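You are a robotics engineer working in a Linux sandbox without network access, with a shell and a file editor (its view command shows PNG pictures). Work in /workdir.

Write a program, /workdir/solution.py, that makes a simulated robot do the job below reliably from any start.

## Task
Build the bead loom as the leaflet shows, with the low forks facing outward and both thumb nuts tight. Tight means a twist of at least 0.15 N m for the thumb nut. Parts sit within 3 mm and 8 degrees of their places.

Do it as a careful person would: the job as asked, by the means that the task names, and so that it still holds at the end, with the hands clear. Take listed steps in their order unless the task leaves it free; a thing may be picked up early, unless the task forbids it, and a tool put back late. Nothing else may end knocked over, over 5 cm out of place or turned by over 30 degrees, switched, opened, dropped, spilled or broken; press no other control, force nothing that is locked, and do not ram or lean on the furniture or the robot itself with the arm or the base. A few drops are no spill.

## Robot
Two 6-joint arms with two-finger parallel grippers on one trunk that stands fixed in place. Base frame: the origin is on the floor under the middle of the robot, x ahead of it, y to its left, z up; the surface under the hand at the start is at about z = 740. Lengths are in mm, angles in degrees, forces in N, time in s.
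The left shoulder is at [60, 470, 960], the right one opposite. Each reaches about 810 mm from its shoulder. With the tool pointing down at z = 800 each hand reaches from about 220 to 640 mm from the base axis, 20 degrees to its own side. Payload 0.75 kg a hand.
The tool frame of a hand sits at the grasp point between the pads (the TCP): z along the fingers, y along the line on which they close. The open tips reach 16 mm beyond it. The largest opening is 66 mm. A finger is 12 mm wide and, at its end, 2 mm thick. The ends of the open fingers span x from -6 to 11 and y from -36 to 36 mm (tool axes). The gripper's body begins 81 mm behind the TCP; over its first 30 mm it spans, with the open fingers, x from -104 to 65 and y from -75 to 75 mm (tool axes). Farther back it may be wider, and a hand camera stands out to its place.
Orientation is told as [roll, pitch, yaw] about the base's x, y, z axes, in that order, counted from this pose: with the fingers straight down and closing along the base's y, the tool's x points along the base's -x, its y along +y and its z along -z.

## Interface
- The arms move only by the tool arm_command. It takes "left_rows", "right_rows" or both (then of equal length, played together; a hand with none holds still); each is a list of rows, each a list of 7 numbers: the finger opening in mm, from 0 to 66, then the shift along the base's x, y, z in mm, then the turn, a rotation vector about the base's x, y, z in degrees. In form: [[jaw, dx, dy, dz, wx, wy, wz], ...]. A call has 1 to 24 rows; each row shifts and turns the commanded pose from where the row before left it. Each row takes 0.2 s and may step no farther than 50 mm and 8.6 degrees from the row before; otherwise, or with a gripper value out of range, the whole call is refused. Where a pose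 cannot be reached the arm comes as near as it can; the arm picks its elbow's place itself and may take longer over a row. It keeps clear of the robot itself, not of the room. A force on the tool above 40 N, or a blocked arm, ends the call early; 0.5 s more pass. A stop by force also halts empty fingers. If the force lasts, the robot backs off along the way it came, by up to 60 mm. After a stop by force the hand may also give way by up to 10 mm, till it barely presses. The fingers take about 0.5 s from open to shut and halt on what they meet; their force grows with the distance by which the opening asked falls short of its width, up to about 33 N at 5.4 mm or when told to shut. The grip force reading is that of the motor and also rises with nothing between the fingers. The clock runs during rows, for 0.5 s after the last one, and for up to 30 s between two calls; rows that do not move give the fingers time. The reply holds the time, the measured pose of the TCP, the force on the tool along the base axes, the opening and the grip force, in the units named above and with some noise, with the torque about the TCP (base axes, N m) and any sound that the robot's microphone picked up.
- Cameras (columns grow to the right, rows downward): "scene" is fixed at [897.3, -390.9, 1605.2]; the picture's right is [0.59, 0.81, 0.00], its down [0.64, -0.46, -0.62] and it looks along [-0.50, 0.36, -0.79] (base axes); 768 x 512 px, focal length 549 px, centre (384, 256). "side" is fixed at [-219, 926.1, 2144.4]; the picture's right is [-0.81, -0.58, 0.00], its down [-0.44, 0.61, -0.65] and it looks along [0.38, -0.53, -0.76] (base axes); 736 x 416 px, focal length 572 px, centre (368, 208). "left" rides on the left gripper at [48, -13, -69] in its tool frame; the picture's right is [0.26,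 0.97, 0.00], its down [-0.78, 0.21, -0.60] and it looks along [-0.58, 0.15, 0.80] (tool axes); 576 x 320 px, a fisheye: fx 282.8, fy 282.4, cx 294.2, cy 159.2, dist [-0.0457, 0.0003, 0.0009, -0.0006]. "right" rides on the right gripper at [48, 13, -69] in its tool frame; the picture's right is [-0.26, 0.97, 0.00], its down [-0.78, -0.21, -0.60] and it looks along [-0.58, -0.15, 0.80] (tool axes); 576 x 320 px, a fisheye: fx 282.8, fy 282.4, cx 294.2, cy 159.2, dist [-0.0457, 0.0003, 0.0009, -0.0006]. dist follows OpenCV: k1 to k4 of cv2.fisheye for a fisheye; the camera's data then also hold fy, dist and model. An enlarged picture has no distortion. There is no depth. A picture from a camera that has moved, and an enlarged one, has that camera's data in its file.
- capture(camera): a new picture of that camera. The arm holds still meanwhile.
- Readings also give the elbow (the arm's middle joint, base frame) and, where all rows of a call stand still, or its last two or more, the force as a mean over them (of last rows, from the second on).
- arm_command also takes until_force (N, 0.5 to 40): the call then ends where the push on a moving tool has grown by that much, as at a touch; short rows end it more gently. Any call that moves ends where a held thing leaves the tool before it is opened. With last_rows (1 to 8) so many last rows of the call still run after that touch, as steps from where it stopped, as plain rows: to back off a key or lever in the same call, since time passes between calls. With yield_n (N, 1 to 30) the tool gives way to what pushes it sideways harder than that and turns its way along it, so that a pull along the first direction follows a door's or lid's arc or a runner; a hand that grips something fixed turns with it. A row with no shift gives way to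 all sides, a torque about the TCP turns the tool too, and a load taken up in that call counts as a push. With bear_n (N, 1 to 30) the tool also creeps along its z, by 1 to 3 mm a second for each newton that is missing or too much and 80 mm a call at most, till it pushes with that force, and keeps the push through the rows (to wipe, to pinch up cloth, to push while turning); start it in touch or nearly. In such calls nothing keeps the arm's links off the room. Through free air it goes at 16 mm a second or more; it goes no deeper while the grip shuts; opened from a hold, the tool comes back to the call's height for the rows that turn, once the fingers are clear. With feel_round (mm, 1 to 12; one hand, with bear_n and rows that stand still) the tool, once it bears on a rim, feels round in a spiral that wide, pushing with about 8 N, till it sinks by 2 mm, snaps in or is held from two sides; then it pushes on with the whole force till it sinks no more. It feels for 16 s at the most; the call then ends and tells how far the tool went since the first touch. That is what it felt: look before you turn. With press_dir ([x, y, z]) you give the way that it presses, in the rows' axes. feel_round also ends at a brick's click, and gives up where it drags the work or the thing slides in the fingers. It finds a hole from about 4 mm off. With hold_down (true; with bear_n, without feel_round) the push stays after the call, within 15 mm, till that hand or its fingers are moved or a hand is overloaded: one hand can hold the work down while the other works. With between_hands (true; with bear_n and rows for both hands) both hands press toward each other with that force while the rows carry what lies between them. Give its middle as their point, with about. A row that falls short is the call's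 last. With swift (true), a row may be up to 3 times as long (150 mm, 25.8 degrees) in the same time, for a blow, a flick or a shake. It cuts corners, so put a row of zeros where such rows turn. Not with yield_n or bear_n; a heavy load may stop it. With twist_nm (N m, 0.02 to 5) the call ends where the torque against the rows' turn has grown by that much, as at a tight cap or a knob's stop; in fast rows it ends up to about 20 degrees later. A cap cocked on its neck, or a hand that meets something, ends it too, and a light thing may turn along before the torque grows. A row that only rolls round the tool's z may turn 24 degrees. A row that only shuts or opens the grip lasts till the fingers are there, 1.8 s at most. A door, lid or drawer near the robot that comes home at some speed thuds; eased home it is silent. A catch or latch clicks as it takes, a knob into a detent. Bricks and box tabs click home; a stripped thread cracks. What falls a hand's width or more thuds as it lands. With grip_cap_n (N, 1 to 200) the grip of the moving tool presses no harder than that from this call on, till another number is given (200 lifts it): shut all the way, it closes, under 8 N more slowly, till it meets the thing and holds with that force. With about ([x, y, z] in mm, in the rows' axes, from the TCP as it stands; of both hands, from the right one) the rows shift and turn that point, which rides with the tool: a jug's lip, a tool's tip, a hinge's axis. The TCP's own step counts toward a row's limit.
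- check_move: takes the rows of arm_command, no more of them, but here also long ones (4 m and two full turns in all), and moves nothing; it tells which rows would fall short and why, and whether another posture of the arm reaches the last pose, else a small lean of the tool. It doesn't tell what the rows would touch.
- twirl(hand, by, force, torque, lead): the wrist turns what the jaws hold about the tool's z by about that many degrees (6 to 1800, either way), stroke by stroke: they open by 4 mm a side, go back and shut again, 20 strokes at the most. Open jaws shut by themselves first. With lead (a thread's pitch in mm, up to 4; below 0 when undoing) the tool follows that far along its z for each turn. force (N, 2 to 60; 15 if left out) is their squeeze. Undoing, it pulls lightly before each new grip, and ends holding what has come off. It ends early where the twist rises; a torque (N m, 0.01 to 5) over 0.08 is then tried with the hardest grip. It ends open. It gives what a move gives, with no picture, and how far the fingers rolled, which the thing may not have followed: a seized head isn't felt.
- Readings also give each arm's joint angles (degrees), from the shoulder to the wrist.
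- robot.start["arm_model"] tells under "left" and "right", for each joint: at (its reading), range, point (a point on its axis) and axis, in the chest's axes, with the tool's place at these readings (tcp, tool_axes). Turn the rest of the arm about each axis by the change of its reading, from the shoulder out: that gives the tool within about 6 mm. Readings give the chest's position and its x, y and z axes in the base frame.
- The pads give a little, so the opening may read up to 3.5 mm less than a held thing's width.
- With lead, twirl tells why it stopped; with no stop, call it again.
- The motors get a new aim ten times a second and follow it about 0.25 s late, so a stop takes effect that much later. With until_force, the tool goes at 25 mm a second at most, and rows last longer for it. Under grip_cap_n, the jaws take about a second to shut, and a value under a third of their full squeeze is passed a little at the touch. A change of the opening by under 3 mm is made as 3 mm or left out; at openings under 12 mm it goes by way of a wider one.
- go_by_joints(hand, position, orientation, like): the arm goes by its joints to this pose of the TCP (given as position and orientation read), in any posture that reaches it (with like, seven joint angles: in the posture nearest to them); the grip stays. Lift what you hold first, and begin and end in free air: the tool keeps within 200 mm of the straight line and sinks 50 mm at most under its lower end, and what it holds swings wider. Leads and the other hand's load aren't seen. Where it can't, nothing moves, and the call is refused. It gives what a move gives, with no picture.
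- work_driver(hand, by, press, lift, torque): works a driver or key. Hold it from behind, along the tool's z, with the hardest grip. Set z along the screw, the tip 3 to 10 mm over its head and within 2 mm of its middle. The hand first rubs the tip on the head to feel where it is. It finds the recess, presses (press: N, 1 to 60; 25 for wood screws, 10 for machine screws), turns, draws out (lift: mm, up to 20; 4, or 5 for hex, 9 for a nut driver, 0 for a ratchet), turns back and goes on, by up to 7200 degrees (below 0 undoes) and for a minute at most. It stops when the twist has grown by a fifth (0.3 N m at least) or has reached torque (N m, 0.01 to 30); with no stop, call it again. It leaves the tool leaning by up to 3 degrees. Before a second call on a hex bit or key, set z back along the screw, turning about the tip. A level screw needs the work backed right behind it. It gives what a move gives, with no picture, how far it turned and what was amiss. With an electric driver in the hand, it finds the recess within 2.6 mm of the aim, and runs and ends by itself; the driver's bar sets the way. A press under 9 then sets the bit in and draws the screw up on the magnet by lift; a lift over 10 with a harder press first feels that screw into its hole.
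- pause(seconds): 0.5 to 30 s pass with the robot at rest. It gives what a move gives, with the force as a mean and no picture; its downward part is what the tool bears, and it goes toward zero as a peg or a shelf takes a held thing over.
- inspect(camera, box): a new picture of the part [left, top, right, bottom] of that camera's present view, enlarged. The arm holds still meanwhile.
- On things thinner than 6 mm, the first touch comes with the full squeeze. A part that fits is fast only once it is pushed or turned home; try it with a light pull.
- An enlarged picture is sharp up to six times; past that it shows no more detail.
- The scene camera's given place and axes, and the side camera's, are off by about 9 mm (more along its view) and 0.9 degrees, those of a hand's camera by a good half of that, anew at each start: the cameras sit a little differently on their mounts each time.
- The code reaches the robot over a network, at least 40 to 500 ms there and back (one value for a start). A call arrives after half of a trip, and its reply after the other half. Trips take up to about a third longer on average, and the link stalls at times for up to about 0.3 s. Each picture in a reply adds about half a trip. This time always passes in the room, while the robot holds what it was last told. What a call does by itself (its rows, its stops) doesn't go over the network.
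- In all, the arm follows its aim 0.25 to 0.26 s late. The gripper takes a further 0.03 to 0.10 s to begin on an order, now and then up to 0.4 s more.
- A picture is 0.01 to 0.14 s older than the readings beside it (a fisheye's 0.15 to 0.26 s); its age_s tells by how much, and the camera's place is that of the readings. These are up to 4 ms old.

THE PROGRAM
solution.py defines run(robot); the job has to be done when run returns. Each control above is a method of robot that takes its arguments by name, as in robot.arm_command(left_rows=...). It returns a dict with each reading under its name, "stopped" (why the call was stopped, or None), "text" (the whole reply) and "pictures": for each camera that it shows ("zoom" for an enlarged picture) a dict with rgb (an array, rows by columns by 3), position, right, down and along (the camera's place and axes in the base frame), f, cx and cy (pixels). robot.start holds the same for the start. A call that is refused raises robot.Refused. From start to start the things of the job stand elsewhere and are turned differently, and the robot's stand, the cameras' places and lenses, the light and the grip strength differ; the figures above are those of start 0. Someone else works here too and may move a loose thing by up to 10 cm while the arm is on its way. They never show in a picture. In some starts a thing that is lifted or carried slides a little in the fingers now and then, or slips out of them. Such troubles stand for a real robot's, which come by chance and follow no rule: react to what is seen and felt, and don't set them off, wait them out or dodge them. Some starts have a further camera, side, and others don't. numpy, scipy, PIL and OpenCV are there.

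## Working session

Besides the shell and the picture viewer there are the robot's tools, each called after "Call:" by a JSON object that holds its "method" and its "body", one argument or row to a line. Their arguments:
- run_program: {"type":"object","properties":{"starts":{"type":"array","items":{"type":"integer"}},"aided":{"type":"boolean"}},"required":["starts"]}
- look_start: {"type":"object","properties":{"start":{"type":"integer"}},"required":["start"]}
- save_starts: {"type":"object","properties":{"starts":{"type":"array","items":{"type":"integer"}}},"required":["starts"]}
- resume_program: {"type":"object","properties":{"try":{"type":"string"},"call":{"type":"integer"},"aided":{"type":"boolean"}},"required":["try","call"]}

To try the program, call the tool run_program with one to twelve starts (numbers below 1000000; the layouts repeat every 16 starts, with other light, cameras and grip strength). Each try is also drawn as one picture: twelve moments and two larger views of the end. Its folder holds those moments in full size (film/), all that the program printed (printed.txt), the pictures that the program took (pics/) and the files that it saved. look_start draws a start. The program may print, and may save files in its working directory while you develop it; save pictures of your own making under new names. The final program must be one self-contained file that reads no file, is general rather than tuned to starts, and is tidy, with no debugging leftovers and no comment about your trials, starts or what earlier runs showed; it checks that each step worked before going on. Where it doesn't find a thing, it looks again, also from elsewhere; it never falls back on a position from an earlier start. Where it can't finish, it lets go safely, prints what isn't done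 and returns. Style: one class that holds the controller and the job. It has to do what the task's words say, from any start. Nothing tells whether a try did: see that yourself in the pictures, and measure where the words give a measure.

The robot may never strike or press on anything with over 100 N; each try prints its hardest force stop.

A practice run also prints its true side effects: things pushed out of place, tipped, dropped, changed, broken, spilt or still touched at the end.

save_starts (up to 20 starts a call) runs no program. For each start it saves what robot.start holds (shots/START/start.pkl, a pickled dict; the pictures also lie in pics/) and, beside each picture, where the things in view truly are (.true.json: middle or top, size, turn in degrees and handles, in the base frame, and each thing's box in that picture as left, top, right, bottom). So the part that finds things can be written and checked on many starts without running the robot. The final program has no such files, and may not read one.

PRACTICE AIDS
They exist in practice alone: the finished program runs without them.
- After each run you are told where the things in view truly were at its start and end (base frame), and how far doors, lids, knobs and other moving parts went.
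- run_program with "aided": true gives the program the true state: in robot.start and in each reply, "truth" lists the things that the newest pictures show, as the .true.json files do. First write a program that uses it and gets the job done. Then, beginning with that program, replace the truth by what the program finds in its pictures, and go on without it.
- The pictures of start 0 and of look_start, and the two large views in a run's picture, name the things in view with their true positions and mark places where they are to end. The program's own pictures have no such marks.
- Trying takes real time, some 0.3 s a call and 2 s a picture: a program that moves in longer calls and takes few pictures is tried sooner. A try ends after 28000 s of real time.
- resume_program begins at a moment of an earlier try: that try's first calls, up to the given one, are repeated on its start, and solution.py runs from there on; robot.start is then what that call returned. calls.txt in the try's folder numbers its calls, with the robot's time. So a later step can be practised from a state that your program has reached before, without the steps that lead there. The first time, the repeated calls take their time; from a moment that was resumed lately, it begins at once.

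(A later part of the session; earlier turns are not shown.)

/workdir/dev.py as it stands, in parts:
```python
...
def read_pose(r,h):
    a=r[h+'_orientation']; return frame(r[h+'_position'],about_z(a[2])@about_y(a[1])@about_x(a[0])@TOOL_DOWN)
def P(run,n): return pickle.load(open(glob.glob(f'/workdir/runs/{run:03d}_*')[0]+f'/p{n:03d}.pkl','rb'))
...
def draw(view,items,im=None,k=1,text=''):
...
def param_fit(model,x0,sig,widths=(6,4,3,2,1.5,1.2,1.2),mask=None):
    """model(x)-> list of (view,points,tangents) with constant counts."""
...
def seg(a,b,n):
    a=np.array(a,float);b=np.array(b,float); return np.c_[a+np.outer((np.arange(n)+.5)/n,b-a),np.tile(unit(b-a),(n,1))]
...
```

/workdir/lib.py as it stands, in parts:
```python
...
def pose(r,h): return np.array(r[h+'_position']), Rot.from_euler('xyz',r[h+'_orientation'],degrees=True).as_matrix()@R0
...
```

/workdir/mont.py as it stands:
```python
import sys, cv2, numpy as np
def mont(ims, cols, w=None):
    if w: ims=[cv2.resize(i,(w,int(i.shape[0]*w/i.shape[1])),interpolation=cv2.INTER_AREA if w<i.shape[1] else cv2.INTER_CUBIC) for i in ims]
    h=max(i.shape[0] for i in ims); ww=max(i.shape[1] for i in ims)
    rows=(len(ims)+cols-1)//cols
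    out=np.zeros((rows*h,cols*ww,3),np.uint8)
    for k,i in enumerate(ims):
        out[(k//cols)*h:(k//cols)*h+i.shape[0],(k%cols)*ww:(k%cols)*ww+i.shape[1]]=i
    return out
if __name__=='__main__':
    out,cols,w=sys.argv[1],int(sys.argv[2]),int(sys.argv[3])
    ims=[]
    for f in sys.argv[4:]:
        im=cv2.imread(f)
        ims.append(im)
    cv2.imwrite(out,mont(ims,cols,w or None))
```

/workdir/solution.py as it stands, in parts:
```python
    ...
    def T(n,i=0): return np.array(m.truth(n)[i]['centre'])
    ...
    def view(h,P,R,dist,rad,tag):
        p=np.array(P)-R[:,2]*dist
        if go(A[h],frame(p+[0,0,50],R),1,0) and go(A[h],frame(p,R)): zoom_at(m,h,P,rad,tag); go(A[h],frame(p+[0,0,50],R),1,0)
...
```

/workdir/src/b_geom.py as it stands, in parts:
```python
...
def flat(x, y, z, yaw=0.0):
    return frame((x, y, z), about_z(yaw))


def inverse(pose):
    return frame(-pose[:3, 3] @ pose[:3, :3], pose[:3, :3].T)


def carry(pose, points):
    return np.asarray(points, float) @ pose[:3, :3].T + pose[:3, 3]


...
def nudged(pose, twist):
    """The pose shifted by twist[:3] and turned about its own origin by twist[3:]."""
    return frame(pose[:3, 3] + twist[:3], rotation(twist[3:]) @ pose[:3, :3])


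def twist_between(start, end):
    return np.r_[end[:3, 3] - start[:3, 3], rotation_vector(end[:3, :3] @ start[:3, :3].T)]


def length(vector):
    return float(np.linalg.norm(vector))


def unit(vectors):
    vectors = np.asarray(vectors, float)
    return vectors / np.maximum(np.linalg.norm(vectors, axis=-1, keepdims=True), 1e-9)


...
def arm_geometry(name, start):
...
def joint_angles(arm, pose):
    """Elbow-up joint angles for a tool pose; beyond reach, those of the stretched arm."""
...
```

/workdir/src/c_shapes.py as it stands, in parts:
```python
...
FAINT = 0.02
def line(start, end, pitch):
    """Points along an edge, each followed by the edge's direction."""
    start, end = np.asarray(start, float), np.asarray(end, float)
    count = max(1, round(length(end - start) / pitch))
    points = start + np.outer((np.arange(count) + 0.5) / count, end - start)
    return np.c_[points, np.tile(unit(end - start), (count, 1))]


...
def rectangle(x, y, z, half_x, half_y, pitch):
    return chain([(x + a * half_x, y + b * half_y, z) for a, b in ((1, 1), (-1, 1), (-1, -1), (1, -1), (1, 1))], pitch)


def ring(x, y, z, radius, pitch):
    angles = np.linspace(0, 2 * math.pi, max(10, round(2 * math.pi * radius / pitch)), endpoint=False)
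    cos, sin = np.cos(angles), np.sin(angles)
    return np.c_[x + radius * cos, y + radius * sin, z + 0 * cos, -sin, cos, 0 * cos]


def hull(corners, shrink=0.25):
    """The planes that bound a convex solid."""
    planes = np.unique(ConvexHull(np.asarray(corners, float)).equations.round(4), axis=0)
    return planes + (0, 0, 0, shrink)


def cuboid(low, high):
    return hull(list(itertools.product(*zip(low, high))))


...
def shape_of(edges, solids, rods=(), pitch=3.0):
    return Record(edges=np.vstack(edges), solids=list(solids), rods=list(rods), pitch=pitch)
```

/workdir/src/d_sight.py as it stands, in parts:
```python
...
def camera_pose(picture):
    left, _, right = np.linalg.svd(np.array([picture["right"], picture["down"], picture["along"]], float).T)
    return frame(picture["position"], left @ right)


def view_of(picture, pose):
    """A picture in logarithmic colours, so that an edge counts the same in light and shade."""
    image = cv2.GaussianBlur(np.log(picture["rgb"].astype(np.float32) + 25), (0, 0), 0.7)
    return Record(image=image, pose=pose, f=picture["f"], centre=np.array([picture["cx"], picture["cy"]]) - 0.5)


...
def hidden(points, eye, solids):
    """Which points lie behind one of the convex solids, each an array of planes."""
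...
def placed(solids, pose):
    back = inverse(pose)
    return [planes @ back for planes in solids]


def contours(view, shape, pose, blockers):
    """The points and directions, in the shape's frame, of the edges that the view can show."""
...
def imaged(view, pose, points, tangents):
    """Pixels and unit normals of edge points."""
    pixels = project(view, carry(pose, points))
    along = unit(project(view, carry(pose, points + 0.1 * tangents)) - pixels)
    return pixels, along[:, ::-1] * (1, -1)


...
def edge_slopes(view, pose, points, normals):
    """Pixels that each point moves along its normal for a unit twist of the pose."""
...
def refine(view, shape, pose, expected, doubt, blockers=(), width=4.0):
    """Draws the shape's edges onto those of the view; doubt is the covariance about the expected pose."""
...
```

```bash
cd /workdir; cat >> src/d_sight.py <<'E'


def edge_field(image):
    """Per pixel a complex number: its size tells how clear an edge is, its angle twice the edge's normal."""
    across, down = (cv2.Sobel(image, cv2.CV_32F, *order, scale=1 / 8) for order in ((1, 0), (0, 1)))
    doubled = ((across + 1j * down) ** 2).sum(-1)
    return doubled / ((across ** 2 + down ** 2).sum(-1) + FAINT ** 2)


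def spread_edges(view, level):
    """For eight directions, how near each pixel of the halved view lies to an edge; each level looks twice as far."""
    if not view.spreads:
        field = edge_field(view.image)
        sharp = [np.maximum((field * np.exp(-0.25j * math.pi * k)).real, 0).astype(np.float32) ** 2 for k in range(8)]
        view.spreads.append(np.array([cv2.pyrDown(cv2.dilate(layer, np.ones((3, 3)))) for layer in sharp]))
    while len(view.spreads) <= level:
        size = 2 ** len(view.spreads) + 1
        disc = cv2.getStructuringElement(cv2.MORPH_ELLIPSE, (size, size))
        view.spreads.append(np.array([cv2.blur(cv2.dilate(layer, disc), (size, size)) for layer in view.spreads[-1]]))
    return view.spreads[level]


def guesses(view, shape, expected, doubt, blockers):
    """The most promising poses within the doubt, from a swarm that draws together step by step."""
    points, tangents = contours(view, shape, expected, blockers)
    if len(points) < 8:
        return []
    chance = np.random.default_rng(0)
    some = chance.permutation(len(points))[:140]
    pixels, normals = imaged(view, expected, points[some], tangents[some])
    slopes = np.stack([edge_slopes(view, expected, points[some], 0 * normals + axis) for axis in np.eye(2)], 1)
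    root = np.linalg.cholesky(doubt)
    slopes = slopes @ root
    layers = np.round(np.arctan2(normals[:, 1], normals[:, 0]) * 8 / math.pi).astype(int) % 8
    moves, ways = np.linalg.eigh(np.einsum("nij,nik->jk", slopes, slopes) / len(some))
    moves = np.sqrt(np.maximum(moves, 1e-6))
    swarm = chance.normal(size=(2500, 6)) * 1.3
    for level in [*range(int(np.clip(math.log2(length(moves) / 4), 0, 3)), -1, -1), 0]:
        spread = spread_edges(view, level)
        spots = np.rint((pixels + np.einsum("nij,kj->kni", slopes, swarm)) / 2).astype(int)
        spots = np.clip(spots, 0, np.array(spread.shape[:0:-1]) - 1)
        merit = spread[layers, spots[..., 1], spots[..., 0]].mean(1) - 0.003 * (swarm ** 2).sum(1)
        leaders = swarm[distinct((swarm @ ways) * moves, merit, 2.0 * 2 ** level, 12)]
        steps = chance.normal(size=(len(leaders), 120, 6)) * np.minimum(1.6 * 2 ** level / moves, 0.6)
        swarm = np.vstack([leaders, (leaders[:, None] + steps @ ways.T).reshape(-1, 6)])
    return [nudged(expected, root @ twist) for twist in leaders[:4]]


def distinct(places, merit, apart, count):
    """Indices of the best places that lie apart from each other."""
    merit, chosen = np.array(merit, float), []
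    while len(chosen) < count and np.isfinite(merit.max()):
        chosen.append(int(merit.argmax()))
        merit[np.linalg.norm(places - places[chosen[-1]], axis=1) < apart] = -np.inf
    return chosen


def locate(view, shape, expected, doubt, blockers=()):
    """The pose within the doubt at which the shape fits the view best."""
    prior = np.linalg.inv(doubt)

    def merit(fit):
        twist = twist_between(expected, fit.pose)
        return fit.score * min(fit.count, 60) / 60 - 0.003 * twist @ prior @ twist

    starts = [expected] + guesses(view, shape, expected, doubt, blockers)
    return max((refine(view, shape, pose, expected, doubt, blockers) for pose in starts), key=merit)


def spread(*deviations):
    return np.diag(np.array(deviations, float) ** 2)
E
python3 - <<'E'
s=open('/workdir/src/d_sight.py').read()
s=s.replace('''    return Record(image=image, pose=pose, f=picture["f"], centre=np.array([picture["cx"], picture["cy"]]) - 0.5)''','''    centre = np.array([picture["cx"], picture["cy"]]) - 0.5
    return Record(image=image, pose=pose, f=picture["f"], centre=centre, spreads=[])''')
s=s.replace('''        spread = spread_edges(view, level)''','''        nearness = spread_edges(view, level)''').replace("np.array(spread.shape[:0:-1])","np.array(nearness.shape[:0:-1])").replace("merit = spread[layers","merit = nearness[layers")
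open('/workdir/src/d_sight.py','w').write(s)
E
cat >> src/c_shapes.py <<'E'


def finger_shape(opening):
    edges, solids = [], []
    for side in (-1, 1):
        def at(x, y, z):
            return x, side * (y + opening / 2), z
        edges += [line(at(8, 1.5, 16), at(13.8, 14.3, -13), 1), line(at(6.2, 0, 16.2), at(-1.2, -0.1, 15.8), 1),
                  line(at(-2.1, 0, 15), at(-25.4, 6.5, -48), 1.5)]
        tip = [at(7.5, 0, 16), at(-2.1, 0, 16), at(8, 1.5, 16), at(-2.1, 1.5, 16)]
        waist = [at(17, 6, -40), at(-24, 6, -44), at(19, 25, -38), at(-22, 25, -38)]
        heel = [at(x, y, z) for x, z in ((30, -50), (30, -62), (-27, -60), (-20, -85), (20, -85)) for y in (7, 28)]
        solids += [hull(tip + waist, -0.7), hull(waist + heel, -1.0)]
    return Record(edges=np.vstack(edges), solids=[], rods=[], blockers=solids + [cuboid((-30, -78, -120), (30, 78, -81))])


STUDS = {"teal": (-68, -61), "red": (0, -61)}
RECESS = (68, -61)
MORTISES = [(122, 80), (122, -20), (-122, 80), (-122, -20)]
PLATE = 18


def base_shape():
    edges = [rectangle(0, 0, PLATE, 160, 95, 7), ring(*RECESS, PLATE, 22, 4)]
    edges += [rectangle(x, y, PLATE, 13, 6.25, 3) for x, y in MORTISES]
    return shape_of(edges, [cuboid((-160, -95, 0), (160, 95, PLATE))])
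E
cat > t_base.py <<'E'
from dev import *
def eye_cal(ns):
    W=np.zeros((6,6));b=np.zeros(6)
    for n in ns:
        q=P(11,n); v=view_of(q['pic'],inverse(read_pose(q['r'],q['cam']))@camera_pose(q['pic']))
        t=time.time(); f=locate(v,finger_shape(q['r'][q['cam']+'_width']),np.eye(4),spread(5,5,7,.6,.6,.6)); e=twist_between(np.eye(4),f.pose)
        print(n,round(f.score,2),e,round(time.time()-t,2)); W+=f.weight; b+=f.weight@e
    return inverse(nudged(np.eye(4),np.linalg.solve(W+np.linalg.inv(spread(5,5,7,.6,.6,.6)),b)))
EYE={'right':eye_cal((1,2,3)),'left':eye_cal((43,44,45))}
pickle.dump(EYE,open('v/eye11.pkl','wb'))
B=base_shape(); B0=flat(461,-3,740,83); out=[]; ims=[]
for n in list(range(6,32))+list(range(48,74)):
    q=P(11,n); h=q['cam']; T=read_pose(q['r'],h); v=view_of(q['pic'],T@EYE[h]@inverse(T)@camera_pose(q['pic']))
    bl=placed(finger_shape(66).blockers,T)
    # doubt about the wrist
    r=B0[:3,3]-(T[:3,3]-T[:3,2]*80); A=np.eye(6); A[:3,3:]=-np.array([[0,-r[2],r[1]],[r[2],0,-r[0]],[-r[1],r[0],0]])*RADIAN
    t=time.time(); f=locate(v,B,B0,A@spread(6,6,6,3,3,3)@A.T,bl); Tt=B0@inverse(f.pose)@T
    print(n,round(f.score,2),f.count,twist_between(T,Tt),round(time.time()-t,2))
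    out.append(dict(n=n,h=h,T=T,Tt=Tt,f=f,v=v,bl=bl,r=q['r'])); v.spreads=[]
    ims.append(draw(v,[(B,f.pose,bl)],text=str(n)))
pickle.dump(out,open('v/base11.pkl','wb'))
cv2.imwrite('v/a.png',mont(ims[:6]+ims[26:32],4,480))
E
python3 t_base.py
```

```text
1 0.94 [ 1.68  1.81  9.64 -0.01  0.05 -0.26] 0.11
2 0.94 [ 1.95  1.75  9.55 -0.03  0.08 -0.3 ] 0.09
3 0.98 [ 1.96  1.75  9.4  -0.09  0.04 -0.45] 0.09
43 0.94 [-3.47 -2.19  7.19  0.01 -0.02  0.4 ] 0.09
44 0.93 [-3.6  -1.86  7.08  0.04 -0.04  0.47] 0.09
45 0.93 [-3.67 -1.97  7.28  0.12 -0.21  0.71] 0.09
6 0.85 251 [ 2.5  -2.78 -2.67 -2.06  0.09  3.91] 0.1
7 0.85 231 [-1.32 -0.21 -6.2  -2.14 -0.98  3.89] 0.1
8 0.86 254 [ 1.11 -4.19 -3.82 -2.36 -0.37  3.62] 0.11
9 0.86 227 [-0.09 -5.9  -3.43 -2.44 -0.24  3.32] 0.11
10 0.87 202 [ 0.92 -4.44 -4.32 -2.19  0.23  3.75] 0.1
11 0.82 232 [ 3.32 -6.5  -3.97 -2.87 -0.3   3.12] 0.1
12 0.84 225 [-0.22 -1.63 -3.81 -1.76 -0.26  4.01] 0.11
13 0.85 163 [ 3.44 -4.1  -5.44 -3.21 -0.67  3.1 ] 0.09
14 0.82 220 [-0.32 -2.69 -3.87 -2.07 -0.14  3.61] 0.1
15 0.86 215 [ 0.44 -3.56 -6.1  -2.07 -0.11  3.85] 0.11
16 0.87 192 [-0.22 -4.36 -3.65 -2.14 -0.13  3.45] 0.1
17 0.87 249 [ 6.72 -6.81 -4.43 -3.45 -0.99  2.55] 0.11
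18 0.84 226 [ 3.15 -5.97 -4.93 -2.57 -0.11  3.48] 0.1
19 0.86 199 [-0.33 -5.13 -4.18 -2.29 -0.05  3.43] 0.1
20 0.83 221 [ 0.7  -2.77 -4.04 -1.95 -0.2   3.83] 0.11
21 0.81 223 [-1.    5.54 -3.19 -1.58 -1.14  4.2 ] 0.12
22 0.89 243 [ 2.14 -6.26 -4.75 -2.18 -0.15  3.68] 0.12
23 0.88 204 [-2.26 -3.66 -4.14 -1.65 -0.58  3.8 ] 0.11
24 0.84 226 [ 1.04 -4.38 -2.38 -2.35  0.14  3.2 ] 0.11
25 0.88 234 [ 2.81 -6.88 -3.25 -2.46  0.16  3.22] 0.11
26 0.88 200 [ 2.58 -4.59 -2.99 -2.68  0.53  3.29] 0.1
27 0.85 254 [ 4.15 -2.8  -2.82 -3.2   0.04  3.18] 0.11
28 0.83 250 [ 0.52 -3.78 -3.06 -1.75 -0.14  3.86] 0.11
29 0.89 237 [ 3.96 -6.11 -5.3  -3.15 -0.43  3.08] 0.11
30 0.9 174 [ 3.4  -5.45 -2.78 -3.34 -0.    2.5 ] 0.1
31 0.85 202 [-0.65 -2.5  -4.14 -2.16 -0.26  3.64] 0.11
48 0.81 243 [-3.77 -4.9  -1.4  -0.65 -1.37 -0.23] 0.11
49 0.85 221 [-2.72 -2.6  -1.95 -1.47 -1.   -0.07] 0.11
50 0.89 223 [-3.73 -3.15 -0.87 -1.41 -0.93 -0.7 ] 0.12
51 0.9 206 [-2.56 -5.64  1.2  -1.12 -0.86 -0.38] 0.12
52 0.81 234 [-2.02 -2.27 -1.53 -1.44 -0.7  -0.4 ] 0.13
53 0.89 264 [-3.02 -4.12 -1.03 -1.44 -0.94 -0.37] 0.12
54 0.84 224 [-3.41 -6.16 -1.57 -0.98 -0.69 -0.34] 0.11
55 0.82 203 [-3.14 -3.05 -2.05 -1.14 -1.37 -0.28] 0.1
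56 0.81 204 [-2.07 -3.23 -1.41 -1.1  -0.41 -0.44] 0.1
57 0.84 274 [-3.75 -6.64  1.19 -0.55 -0.31 -0.61] 0.11
58 0.82 237 [-2.89 -4.83 -1.77 -0.82 -0.88 -0.36] 0.11
59 0.86 244 [-3.15 -3.25 -1.68 -1.38 -0.8  -0.61] 0.11
60 0.84 251 [-2.86 -2.54 -1.14 -1.23 -1.37 -0.29] 0.11
61 0.87 224 [-1.65 -2.84  0.72 -0.65 -1.34 -0.05] 0.1
62 0.87 229 [-3.55 -3.24 -1.78 -1.4  -1.01 -0.44] 0.1
63 0.84 236 [-2.43 -1.01 -0.52  1.   -0.47  0.34] 0.11
64 0.85 175 [ 1.3  -3.14  1.04 -0.62  0.46 -0.47] 0.1
65 0.86 232 [-3.87 -6.88  0.16 -0.9  -0.32 -0.6 ] 0.11
66 0.79 225 [-2.45 -3.99 -0.97 -0.43 -1.2  -0.14] 0.11
67 0.89 251 [-2.12 -4.54  0.95 -1.11 -1.2  -0.19] 0.11
68 0.81 208 [-1.87 -2.82 -1.59 -0.76 -0.89 -0.15] 0.1
69 0.88 273 [-1.63 -3.16  0.57 -0.66 -1.37  0.08] 0.11
70 0.82 237 [-2.24 -3.81 -1.77 -1.12 -0.53 -0.38] 0.11
71 0.88 192 [-4.29 -4.83 -1.51 -1.16 -1.3  -0.68] 0.1
72 0.92 268 [-3.72 -6.11 -0.56 -1.26 -0.59 -0.58] 0.12
73 0.84 178 [-4.21 -4.91 -0.69 -0.85 -1.66 -0.36] 0.1
```

View /workdir/v/a.png

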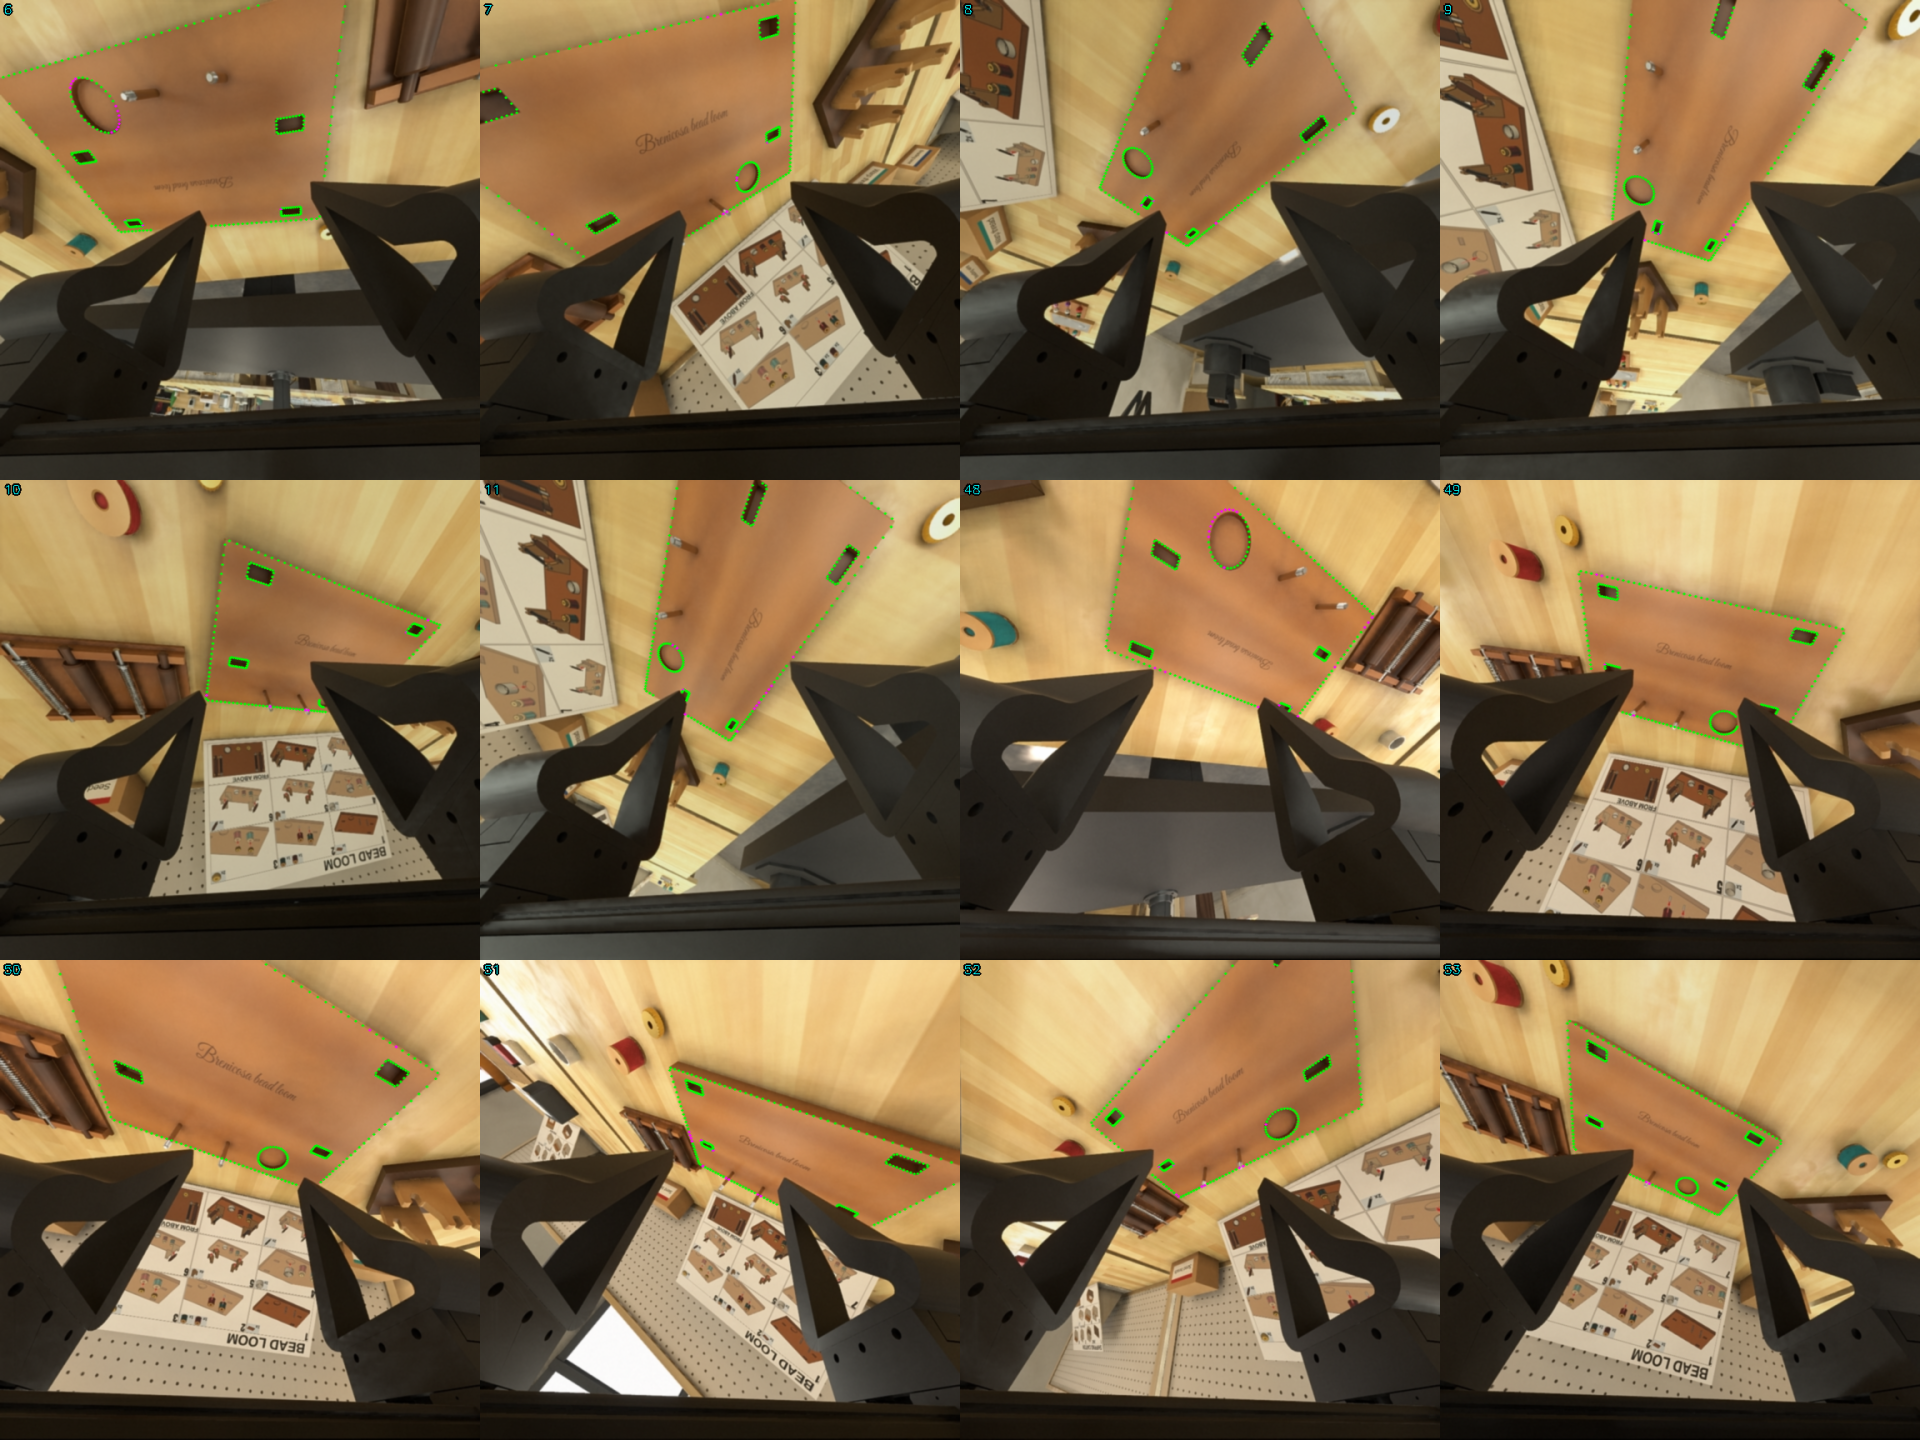

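```bash
cd /workdir; cat > t_base2.py <<'E'
from dev import *
D=pickle.load(open('v/base11.pkl','rb'))[::2]
def rect(x,y,z,a,b,n,m):
    c=[(x+a,y+b,z),(x-a,y+b,z),(x-a,y-b,z),(x+a,y-b,z)]
    return np.vstack([seg(c[i],c[(i+1)%4],(n,m)[i%2]) for i in range(4)])
def circ(x,y,z,r,n):
    a=np.arange(n)*2*np.pi/n; return np.c_[x+r*np.cos(a),y+r*np.sin(a),z+0*a,-np.sin(a),np.cos(a),0*a]
def limb(a,b,r,eye,n):
    a=np.array(a,float);b=np.array(b,float); ax=unit(b-a); c=eye-a-ax*((eye-a)@ax); p=r/length(c)
    return np.vstack([seg(a+o,b+o,n) for o in [r*(p*unit(c)+s*np.sqrt(1-p*p)*np.cross(ax,unit(c))) for s in (-1,1)]])
def model(x):
    g=x[:16]; out=[]
    E0=[rect(0,0,18,160,g[0],40,24),circ(g[6],g[7],18,g[8],30)]+[rect(s*g[1],y,18,g[4],g[5],8,4) for s in (-1,1) for y in (g[2],g[3])]
    for i,d in enumerate(D):
        T=nudged(d['f'].pose,x[16+6*i:22+6*i]); eye=carry(inverse(T),d['v'].pose[:3,3])
        E=np.vstack(E0+[limb((u,g[11],56),(u,g[11],65),g[12],eye,6) for u in (g[9],g[10])]+[limb((u,g[11],25),(u,g[11],50),g[13],eye,8) for u in (g[9],g[10])])
        out.append((d['v'],carry(T,E[:,:3]),E[:,3:]@T[:3,:3].T))
    return out
g0=[95,122,80,-20,13,6.25,68,-61,22,-68,0,-61,3,3,0,0]
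if __name__=='__main__':
  x=param_fit(model,np.r_[g0,np.zeros(6*len(D))],np.r_[[2]*16,[3]*6*len(D)],widths=(2,1.5,1.2,1.2),mask=lambda i,x,v,p:~hidden(p,v.pose[:3,3],D[i]['bl']))
  print(x[:14].round(2).tolist())
E
time python3 t_base2.py
cat > t_arm.py <<'E'
from dev import *
D=pickle.load(open('v/base11.pkl','rb')); st=pickle.load(open('runs/011_start0/log.pkl','rb'))['st']
A={h:arm_geometry(h,st) for h in ('left','right')}
for h in A:
    for d in D:
        if d['h']==h:
            q=np.array(d['r'][h+'_joint angles'])[JOINTS]; qi=joint_angles(A[h],d['T'])
            print(h,q,'dq',joint_angles(A[h],d['Tt'])-qi,'qi-q',qi-q,'sd',np.sqrt(np.diag(np.linalg.inv(d['f'].weight)))[[0,2,3]])
E
python3 t_arm.py
```

```text
rms 0.27665849682749805 merit 0.6850702806182175
[94.97, 121.97, 79.9, -20.08, 13.27, 6.25, 65.98, -60.11, 22.11, -67.84, -1.85, -61.98, 2.79, 2.76]
left [  48.1   29.8   74.     0.1   65.5 -128.3] dq [ 0.93 -0.6   1.48 -0.8  -2.26  0.92] qi-q [-0.06 -0.02  0.05  0.03 -0.01  0.01] sd [0.08 0.18 0.1 ]
left [45.7 46.8 44.  11.9 85.9 33.3] dq [ 0.28 -1.92  4.06  0.38 -3.85 -0.62] qi-q [ 0.03  0.02  0.06 -0.04 -0.08  0.09] sd [0.09 0.19 0.16]
left [ 54.8  42.   57.6 -15.1  69.1  58. ] dq [ 0.44 -1.33  2.83 -0.24 -3.14  0.64] qi-q [ 0.01 -0.02  0.02 -0.03 -0.02  0.04] sd [0.08 0.13 0.11]
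left [ 57.   18.4 109.7   0.7  12.2  39.8] dq [ 0.69  0.18  0.19 -1.44 -1.78  1.57] qi-q [-0.    0.06 -0.01  0.24  0.01 -0.21] sd [0.23 0.2  0.13]
left [49.9 43.8 46.2  0.3 80.  -7.1] dq [ 0.15 -1.52  3.26  0.45 -3.29 -0.3 ] qi-q [-0.04  0.04 -0.07  0.05  0.    0.01] sd [0.1  0.2  0.14]
left [52.8 26.6 72.1 -0.7 71.9 55.5] dq [ 0.51 -0.86  1.8   0.08 -2.65  0.16] qi-q [ 0.   -0.01  0.02 -0.02 -0.04  0.09] sd [0.16 0.25 0.17]
left [ 54.7  16.8  93.4 -11.3  59.5   6.4] dq [ 0.83 -0.04  0.55 -0.32 -1.58  0.92] qi-q [ 0.02 -0.05 -0.04 -0.02  0.01  0.12] sd [0.49 0.66 0.17]
left [41.3 38.  60.   2.3 80.  58. ] dq [ 0.49 -1.48  3.08 -0.04 -3.39  0.08] qi-q [ 0.    0.1  -0.22 -0.07  0.08  0.08] sd [0.08 0.22 0.1 ]
left [ 48.8  44.6  51.  -10.7  78.5  -6.4] dq [ 0.22 -0.8   1.77  0.36 -2.09  0.13] qi-q [ 0.01  0.03 -0.06 -0.04  0.01  0.06] sd [0.06 0.2  0.12]
left [ 51.1  13.1 115.4 -33.3  19.1 -21.5] dq [ 0.88  0.11 -0.18 -1.01 -0.38  1.33] qi-q [-0.06 -0.08 -0.04  0.38  0.01 -0.34] sd [0.18 0.24 0.09]
left [ 50.1  41.2  58.5  -1.5  74.4 -66.8] dq [ 0.61 -0.47  1.29 -0.21 -2.01  0.34] qi-q [-0.    0.05  0.03  0.04 -0.09 -0.03] sd [0.08 0.16 0.1 ]
left [ 51.1  35.4  58.7 -12.1  80.1  45.4] dq [ 0.38 -1.25  2.58  0.14 -2.9   0.37] qi-q [-0.01 -0.03  0.1  -0.   -0.15 -0.  ] sd [0.09 0.2  0.13]
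left [ 47.8  37.6  57.4  -1.   71.9 142.7] dq [ 0.46 -1.5   3.16 -0.27 -3.49  0.27] qi-q [-0.03  0.05 -0.08  0.03  0.16  0.11] sd [0.09 0.19 0.14]
left [ 41.3  13.4 113.2  27.8  13.9  10.8] dq [ 0.65 -0.18  0.86  1.63 -2.2  -1.64] qi-q [ 0.03  0.02  0.03 -0.32 -0.03  0.5 ] sd [0.18 0.26 0.09]
left [53.1 46.7 39.6 -5.7 93.5 79.9] dq [ 0.48 -2.11  4.28  0.04 -3.87  0.43] qi-q [-0.05 -0.01 -0.01 -0.05 -0.08  0.03] sd [0.11 0.21 0.15]
left [  35.4    7.9  131.6  105.6   15.9 -150.2] dq [ 1.1  -0.32  0.21  1.06 -1.78 -0.69] qi-q [-0.04  0.03 -0.07 -0.16 -0.    0.16] sd [0.33 0.32 0.08]
left [ 52.9  48.   44.1  -0.3  80.2 -68.5] dq [-0.2   0.9  -1.86  0.84  0.75 -0.69] qi-q [-0.01  0.05 -0.2   0.06  0.1  -0.02] sd [0.1  0.22 0.14]
left [ 58.4  10.5 113.7 -27.   32.9  23.2] dq [ 0.85  0.2  -0.04 -0.63 -0.92  1.1 ] qi-q [ 0.03  0.02  0.05  0.04 -0.01  0.05] sd [0.57 0.51 0.12]
left [  41.    39.5   56.7    7.4   78.5 -132.2] dq [ 0.66 -0.79  1.65 -0.48 -2.1   0.33] qi-q [ 0.01 -0.02 -0.01 -0.05  0.01  0.03] sd [0.08 0.2  0.1 ]
left [ 51.7  14.6 110.   10.9  21.7  61.9] dq [ 0.73 -0.12  0.69 -0.4  -2.25  0.52] qi-q [-0.02  0.03 -0.07 -0.06  0.02  0.19] sd [0.2  0.23 0.13]
left [ 37.   49.   45.   18.   82.1 -56. ] dq [ 0.32 -1.08  2.41  0.18 -2.43 -0.63] qi-q [ 0.01  0.02  0.06  0.1  -0.06  0.1 ] sd [0.1  0.16 0.08]
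left [ 38.9   9.4 115.   29.2  30.3  37.9] dq [ 0.75 -0.41  0.96  0.58 -2.2  -0.46] qi-q [ 0.    0.02  0.   -0.15 -0.05  0.18] sd [0.18 0.27 0.11]
left [48.9 40.7 53.4 -7.9 82.3 -1.3] dq [ 0.31 -0.75  1.71  0.3  -2.16  0.19] qi-q [-0.06  0.01  0.05  0.07 -0.11 -0.  ] sd [0.08 0.22 0.14]
left [ 51.8  18.4 104.5 -28.7  29.8 101.3] dq [ 0.87 -0.18  1.39 -3.38 -2.35  3.67] qi-q [ 0.06 -0.02 -0.04 -0.13  0.07  0.15] sd [0.22 0.36 0.11]
left [ 63.   24.6  84.2 -17.9  60.7  80.9] dq [ 0.68 -0.14  0.54 -0.29 -1.68  0.73] qi-q [-0.01  0.    0.01  0.03 -0.05 -0.03] sd [0.17 0.2  0.12]
left [ 44.6  14.3 110.9 -17.   20.6  86.7] dq [ 1.12 -0.21  1.38 -5.42 -2.45  5.72] qi-q [ 0.05  0.04 -0.06 -0.15  0.    0.23] sd [0.29 0.6  0.12]
right [  40.7   38.9   64.7    9.2   73.3 -137.5] dq [ 0.1   1.69 -2.73 -1.52  2.93 -3.08] qi-q [ 0.03  0.05 -0.07  0.03  0.01  0.  ] sd [0.06 0.13 0.08]
right [43.8 27.8 88.7 23.4 30.4 38.5] dq [-0.06  0.93 -0.93 -0.39  1.71 -3.93] qi-q [ 0.01 -0.01 -0.07 -0.1   0.01  0.2 ] sd [0.06 0.14 0.09]
right [ 45.3  35.7  61.8   7.5  71.1 -92.3] dq [ 0.05  1.05 -1.43 -1.38  2.18 -3.21] qi-q [-0.01  0.06 -0.05  0.01 -0.    0.07] sd [0.08 0.18 0.12]
right [ 48.4  56.1  25.8   1.6  91.6 -67.3] dq [ 0.12  0.86 -1.15 -1.47  2.02 -3.39] qi-q [ 0.03  0.18 -0.29  0.02  0.1   0.06] sd [0.09 0.18 0.12]
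right [43.3 16.9 96.7  2.9 49.9 22.1] dq [-0.35  0.83 -0.74 -0.43  1.73 -4.  ] qi-q [ 0.    0.02  0.05  0.01 -0.1   0.03] sd [0.13 0.25 0.12]
right [ 56.3  33.3  68.6 -10.4  64.  -61.9] dq [-0.31  0.59 -0.38 -0.96  1.41 -3.65] qi-q [-0.03  0.04 -0.04  0.04 -0.02 -0.  ] sd [0.09 0.19 0.11]
right [41.6 20.4 93.9 12.5 54.  65.6] dq [ 0.16  0.94 -1.02 -1.1   1.64 -3.21] qi-q [-0.04  0.06 -0.07 -0.04  0.02  0.1 ] sd [0.11 0.25 0.09]
right [ 59.   34.   73.6  -8.5  55.1 -46.9] dq [-0.09  1.24 -1.38 -1.25  2.14 -3.29] qi-q [-0.05  0.04  0.    0.12 -0.03 -0.  ] sd [0.16 0.41 0.16]
right [44.5 23.1 78.8  1.4 71.1 69.2] dq [ 0.29  0.68 -0.44 -1.26  1.16 -3.07] qi-q [ 0.05 -0.    0.02 -0.09 -0.13  0.12] sd [0.12 0.33 0.12]
right [ 40.4   7.4 106.3   8.5  44.4  14.3] dq [-0.39  0.89 -0.4  -0.17  1.22 -4.33] qi-q [-0.   -0.   -0.03 -0.08 -0.04  0.07] sd [0.18 0.33 0.12]
right [45.6 44.  46.3  1.4 79.  -0.1] dq [ 0.05  0.61 -0.6  -1.    1.48 -3.42] qi-q [-0.03  0.07 -0.09 -0.02  0.02  0.1 ] sd [0.08 0.21 0.14]
right [ 58.1   8.  114.2 -28.7  31.4 -50.4] dq [-0.9   0.72 -0.35 -0.47  1.06 -4.29] qi-q [-0.   -0.04  0.09  0.   -0.12 -0.  ] sd [0.17 0.3  0.09]
right [ 47.8  16.9  98.   -5.1  53.7 -91.3] dq [-0.33  0.84 -0.4  -1.25  1.11 -3.45] qi-q [-0.02  0.05 -0.11  0.07  0.08  0.07] sd [0.12 0.3  0.1 ]
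right [43.3 25.  77.3 -2.1 64.1 -5.2] dq [-0.05  0.34  0.09 -0.96  0.97 -3.4 ] qi-q [-0.01  0.04 -0.01  0.04  0.01  0.06] sd [0.11 0.37 0.19]
right [47.4 25.2 85.2  5.5 60.3 79.3] dq [ 0.08  0.92 -0.91 -1.09  1.54 -3.3 ] qi-q [-0.04  0.05 -0.04 -0.07 -0.02  0.04] sd [0.11 0.24 0.1 ]
right [ 40.3  18.7 114.2  59.8  12.2  72.8] dq [ 0.09  1.05 -1.39 -2.22  1.71 -2.04] qi-q [ 0.05 -0.   -0.01 -0.14 -0.09  0.13] sd [0.1 0.2 0.1]
right [ 55.3  31.7  74.7   1.7  62.9 -14.2] dq [-0.32  0.66 -0.42 -0.77  1.54 -3.8 ] qi-q [ 0.02  0.    0.06  0.04 -0.09  0.07] sd [0.12 0.2  0.08]
right [39.4 35.5 63.5 11.2 69.1  7.4] dq [ 0.17  0.16  0.24 -1.    0.81 -3.45] qi-q [-0.07  0.07 -0.12  0.03  0.01 -0.  ] sd [0.07 0.19 0.11]
right [ 47.9  38.1  53.5  -3.2  90.  -94.6] dq [ 0.2   0.89 -1.01 -1.6   1.75 -3.09] qi-q [-0.06 -0.03  0.07  0.07 -0.09  0.04] sd [0.09 0.26 0.17]
right [ 60.   40.9  50.4  -6.3  84.1 -23.1] dq [-0.3   0.56 -0.41 -0.85  1.64 -3.73] qi-q [ 0.01  0.08 -0.09  0.02 -0.05  0.03] sd [0.13 0.25 0.12]
right [ 50.1  18.7  87.5 -10.   61.9  42.9] dq [-0.35  0.93 -1.01 -0.46  1.88 -3.96] qi-q [-0.02 -0.05  0.02  0.04 -0.08 -0.05] sd [0.15 0.28 0.13]
right [  49.7   38.7   62.4   -7.9   67.2 -142.1] dq [-0.01  1.88 -2.96 -1.33  3.09 -3.49] qi-q [-0.06  0.08 -0.05  0.01  0.07  0.05] sd [0.08 0.15 0.09]
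right [ 33.2  35.5  62.6  15.4  74.5 -93.9] dq [ 0.02  1.14 -1.73 -1.26  2.31 -3.21] qi-q [ 0.01  0.09 -0.07  0.06  0.01  0.07] sd [0.13 0.3  0.12]
right [ 53.6   6.9 113.4 -15.8  33.6   0.4] dq [-0.75  0.76 -0.37 -0.04  1.21 -4.63] qi-q [-0.06  0.01  0.02  0.   -0.06 -0.05] sd [0.3  0.39 0.09]
right [ 64.1  45.3  48.  -20.1  75.9  -6.7] dq [-0.23  1.09 -1.51 -0.76  2.28 -3.78] qi-q [-0.05  0.    0.05  0.04 -0.07  0.08] sd [0.19 0.34 0.18]
right [41.2 37.2 64.5  4.8 63.7 52.6] dq [ 0.17  0.79 -0.88 -1.06  1.54 -3.25] qi-q [-0.01 -0.    0.07 -0.07 -0.02  0.1 ] sd [0.08 0.14 0.1 ]
real	0m26.408s
user	0m28.600s
sys	0m0.248s
```

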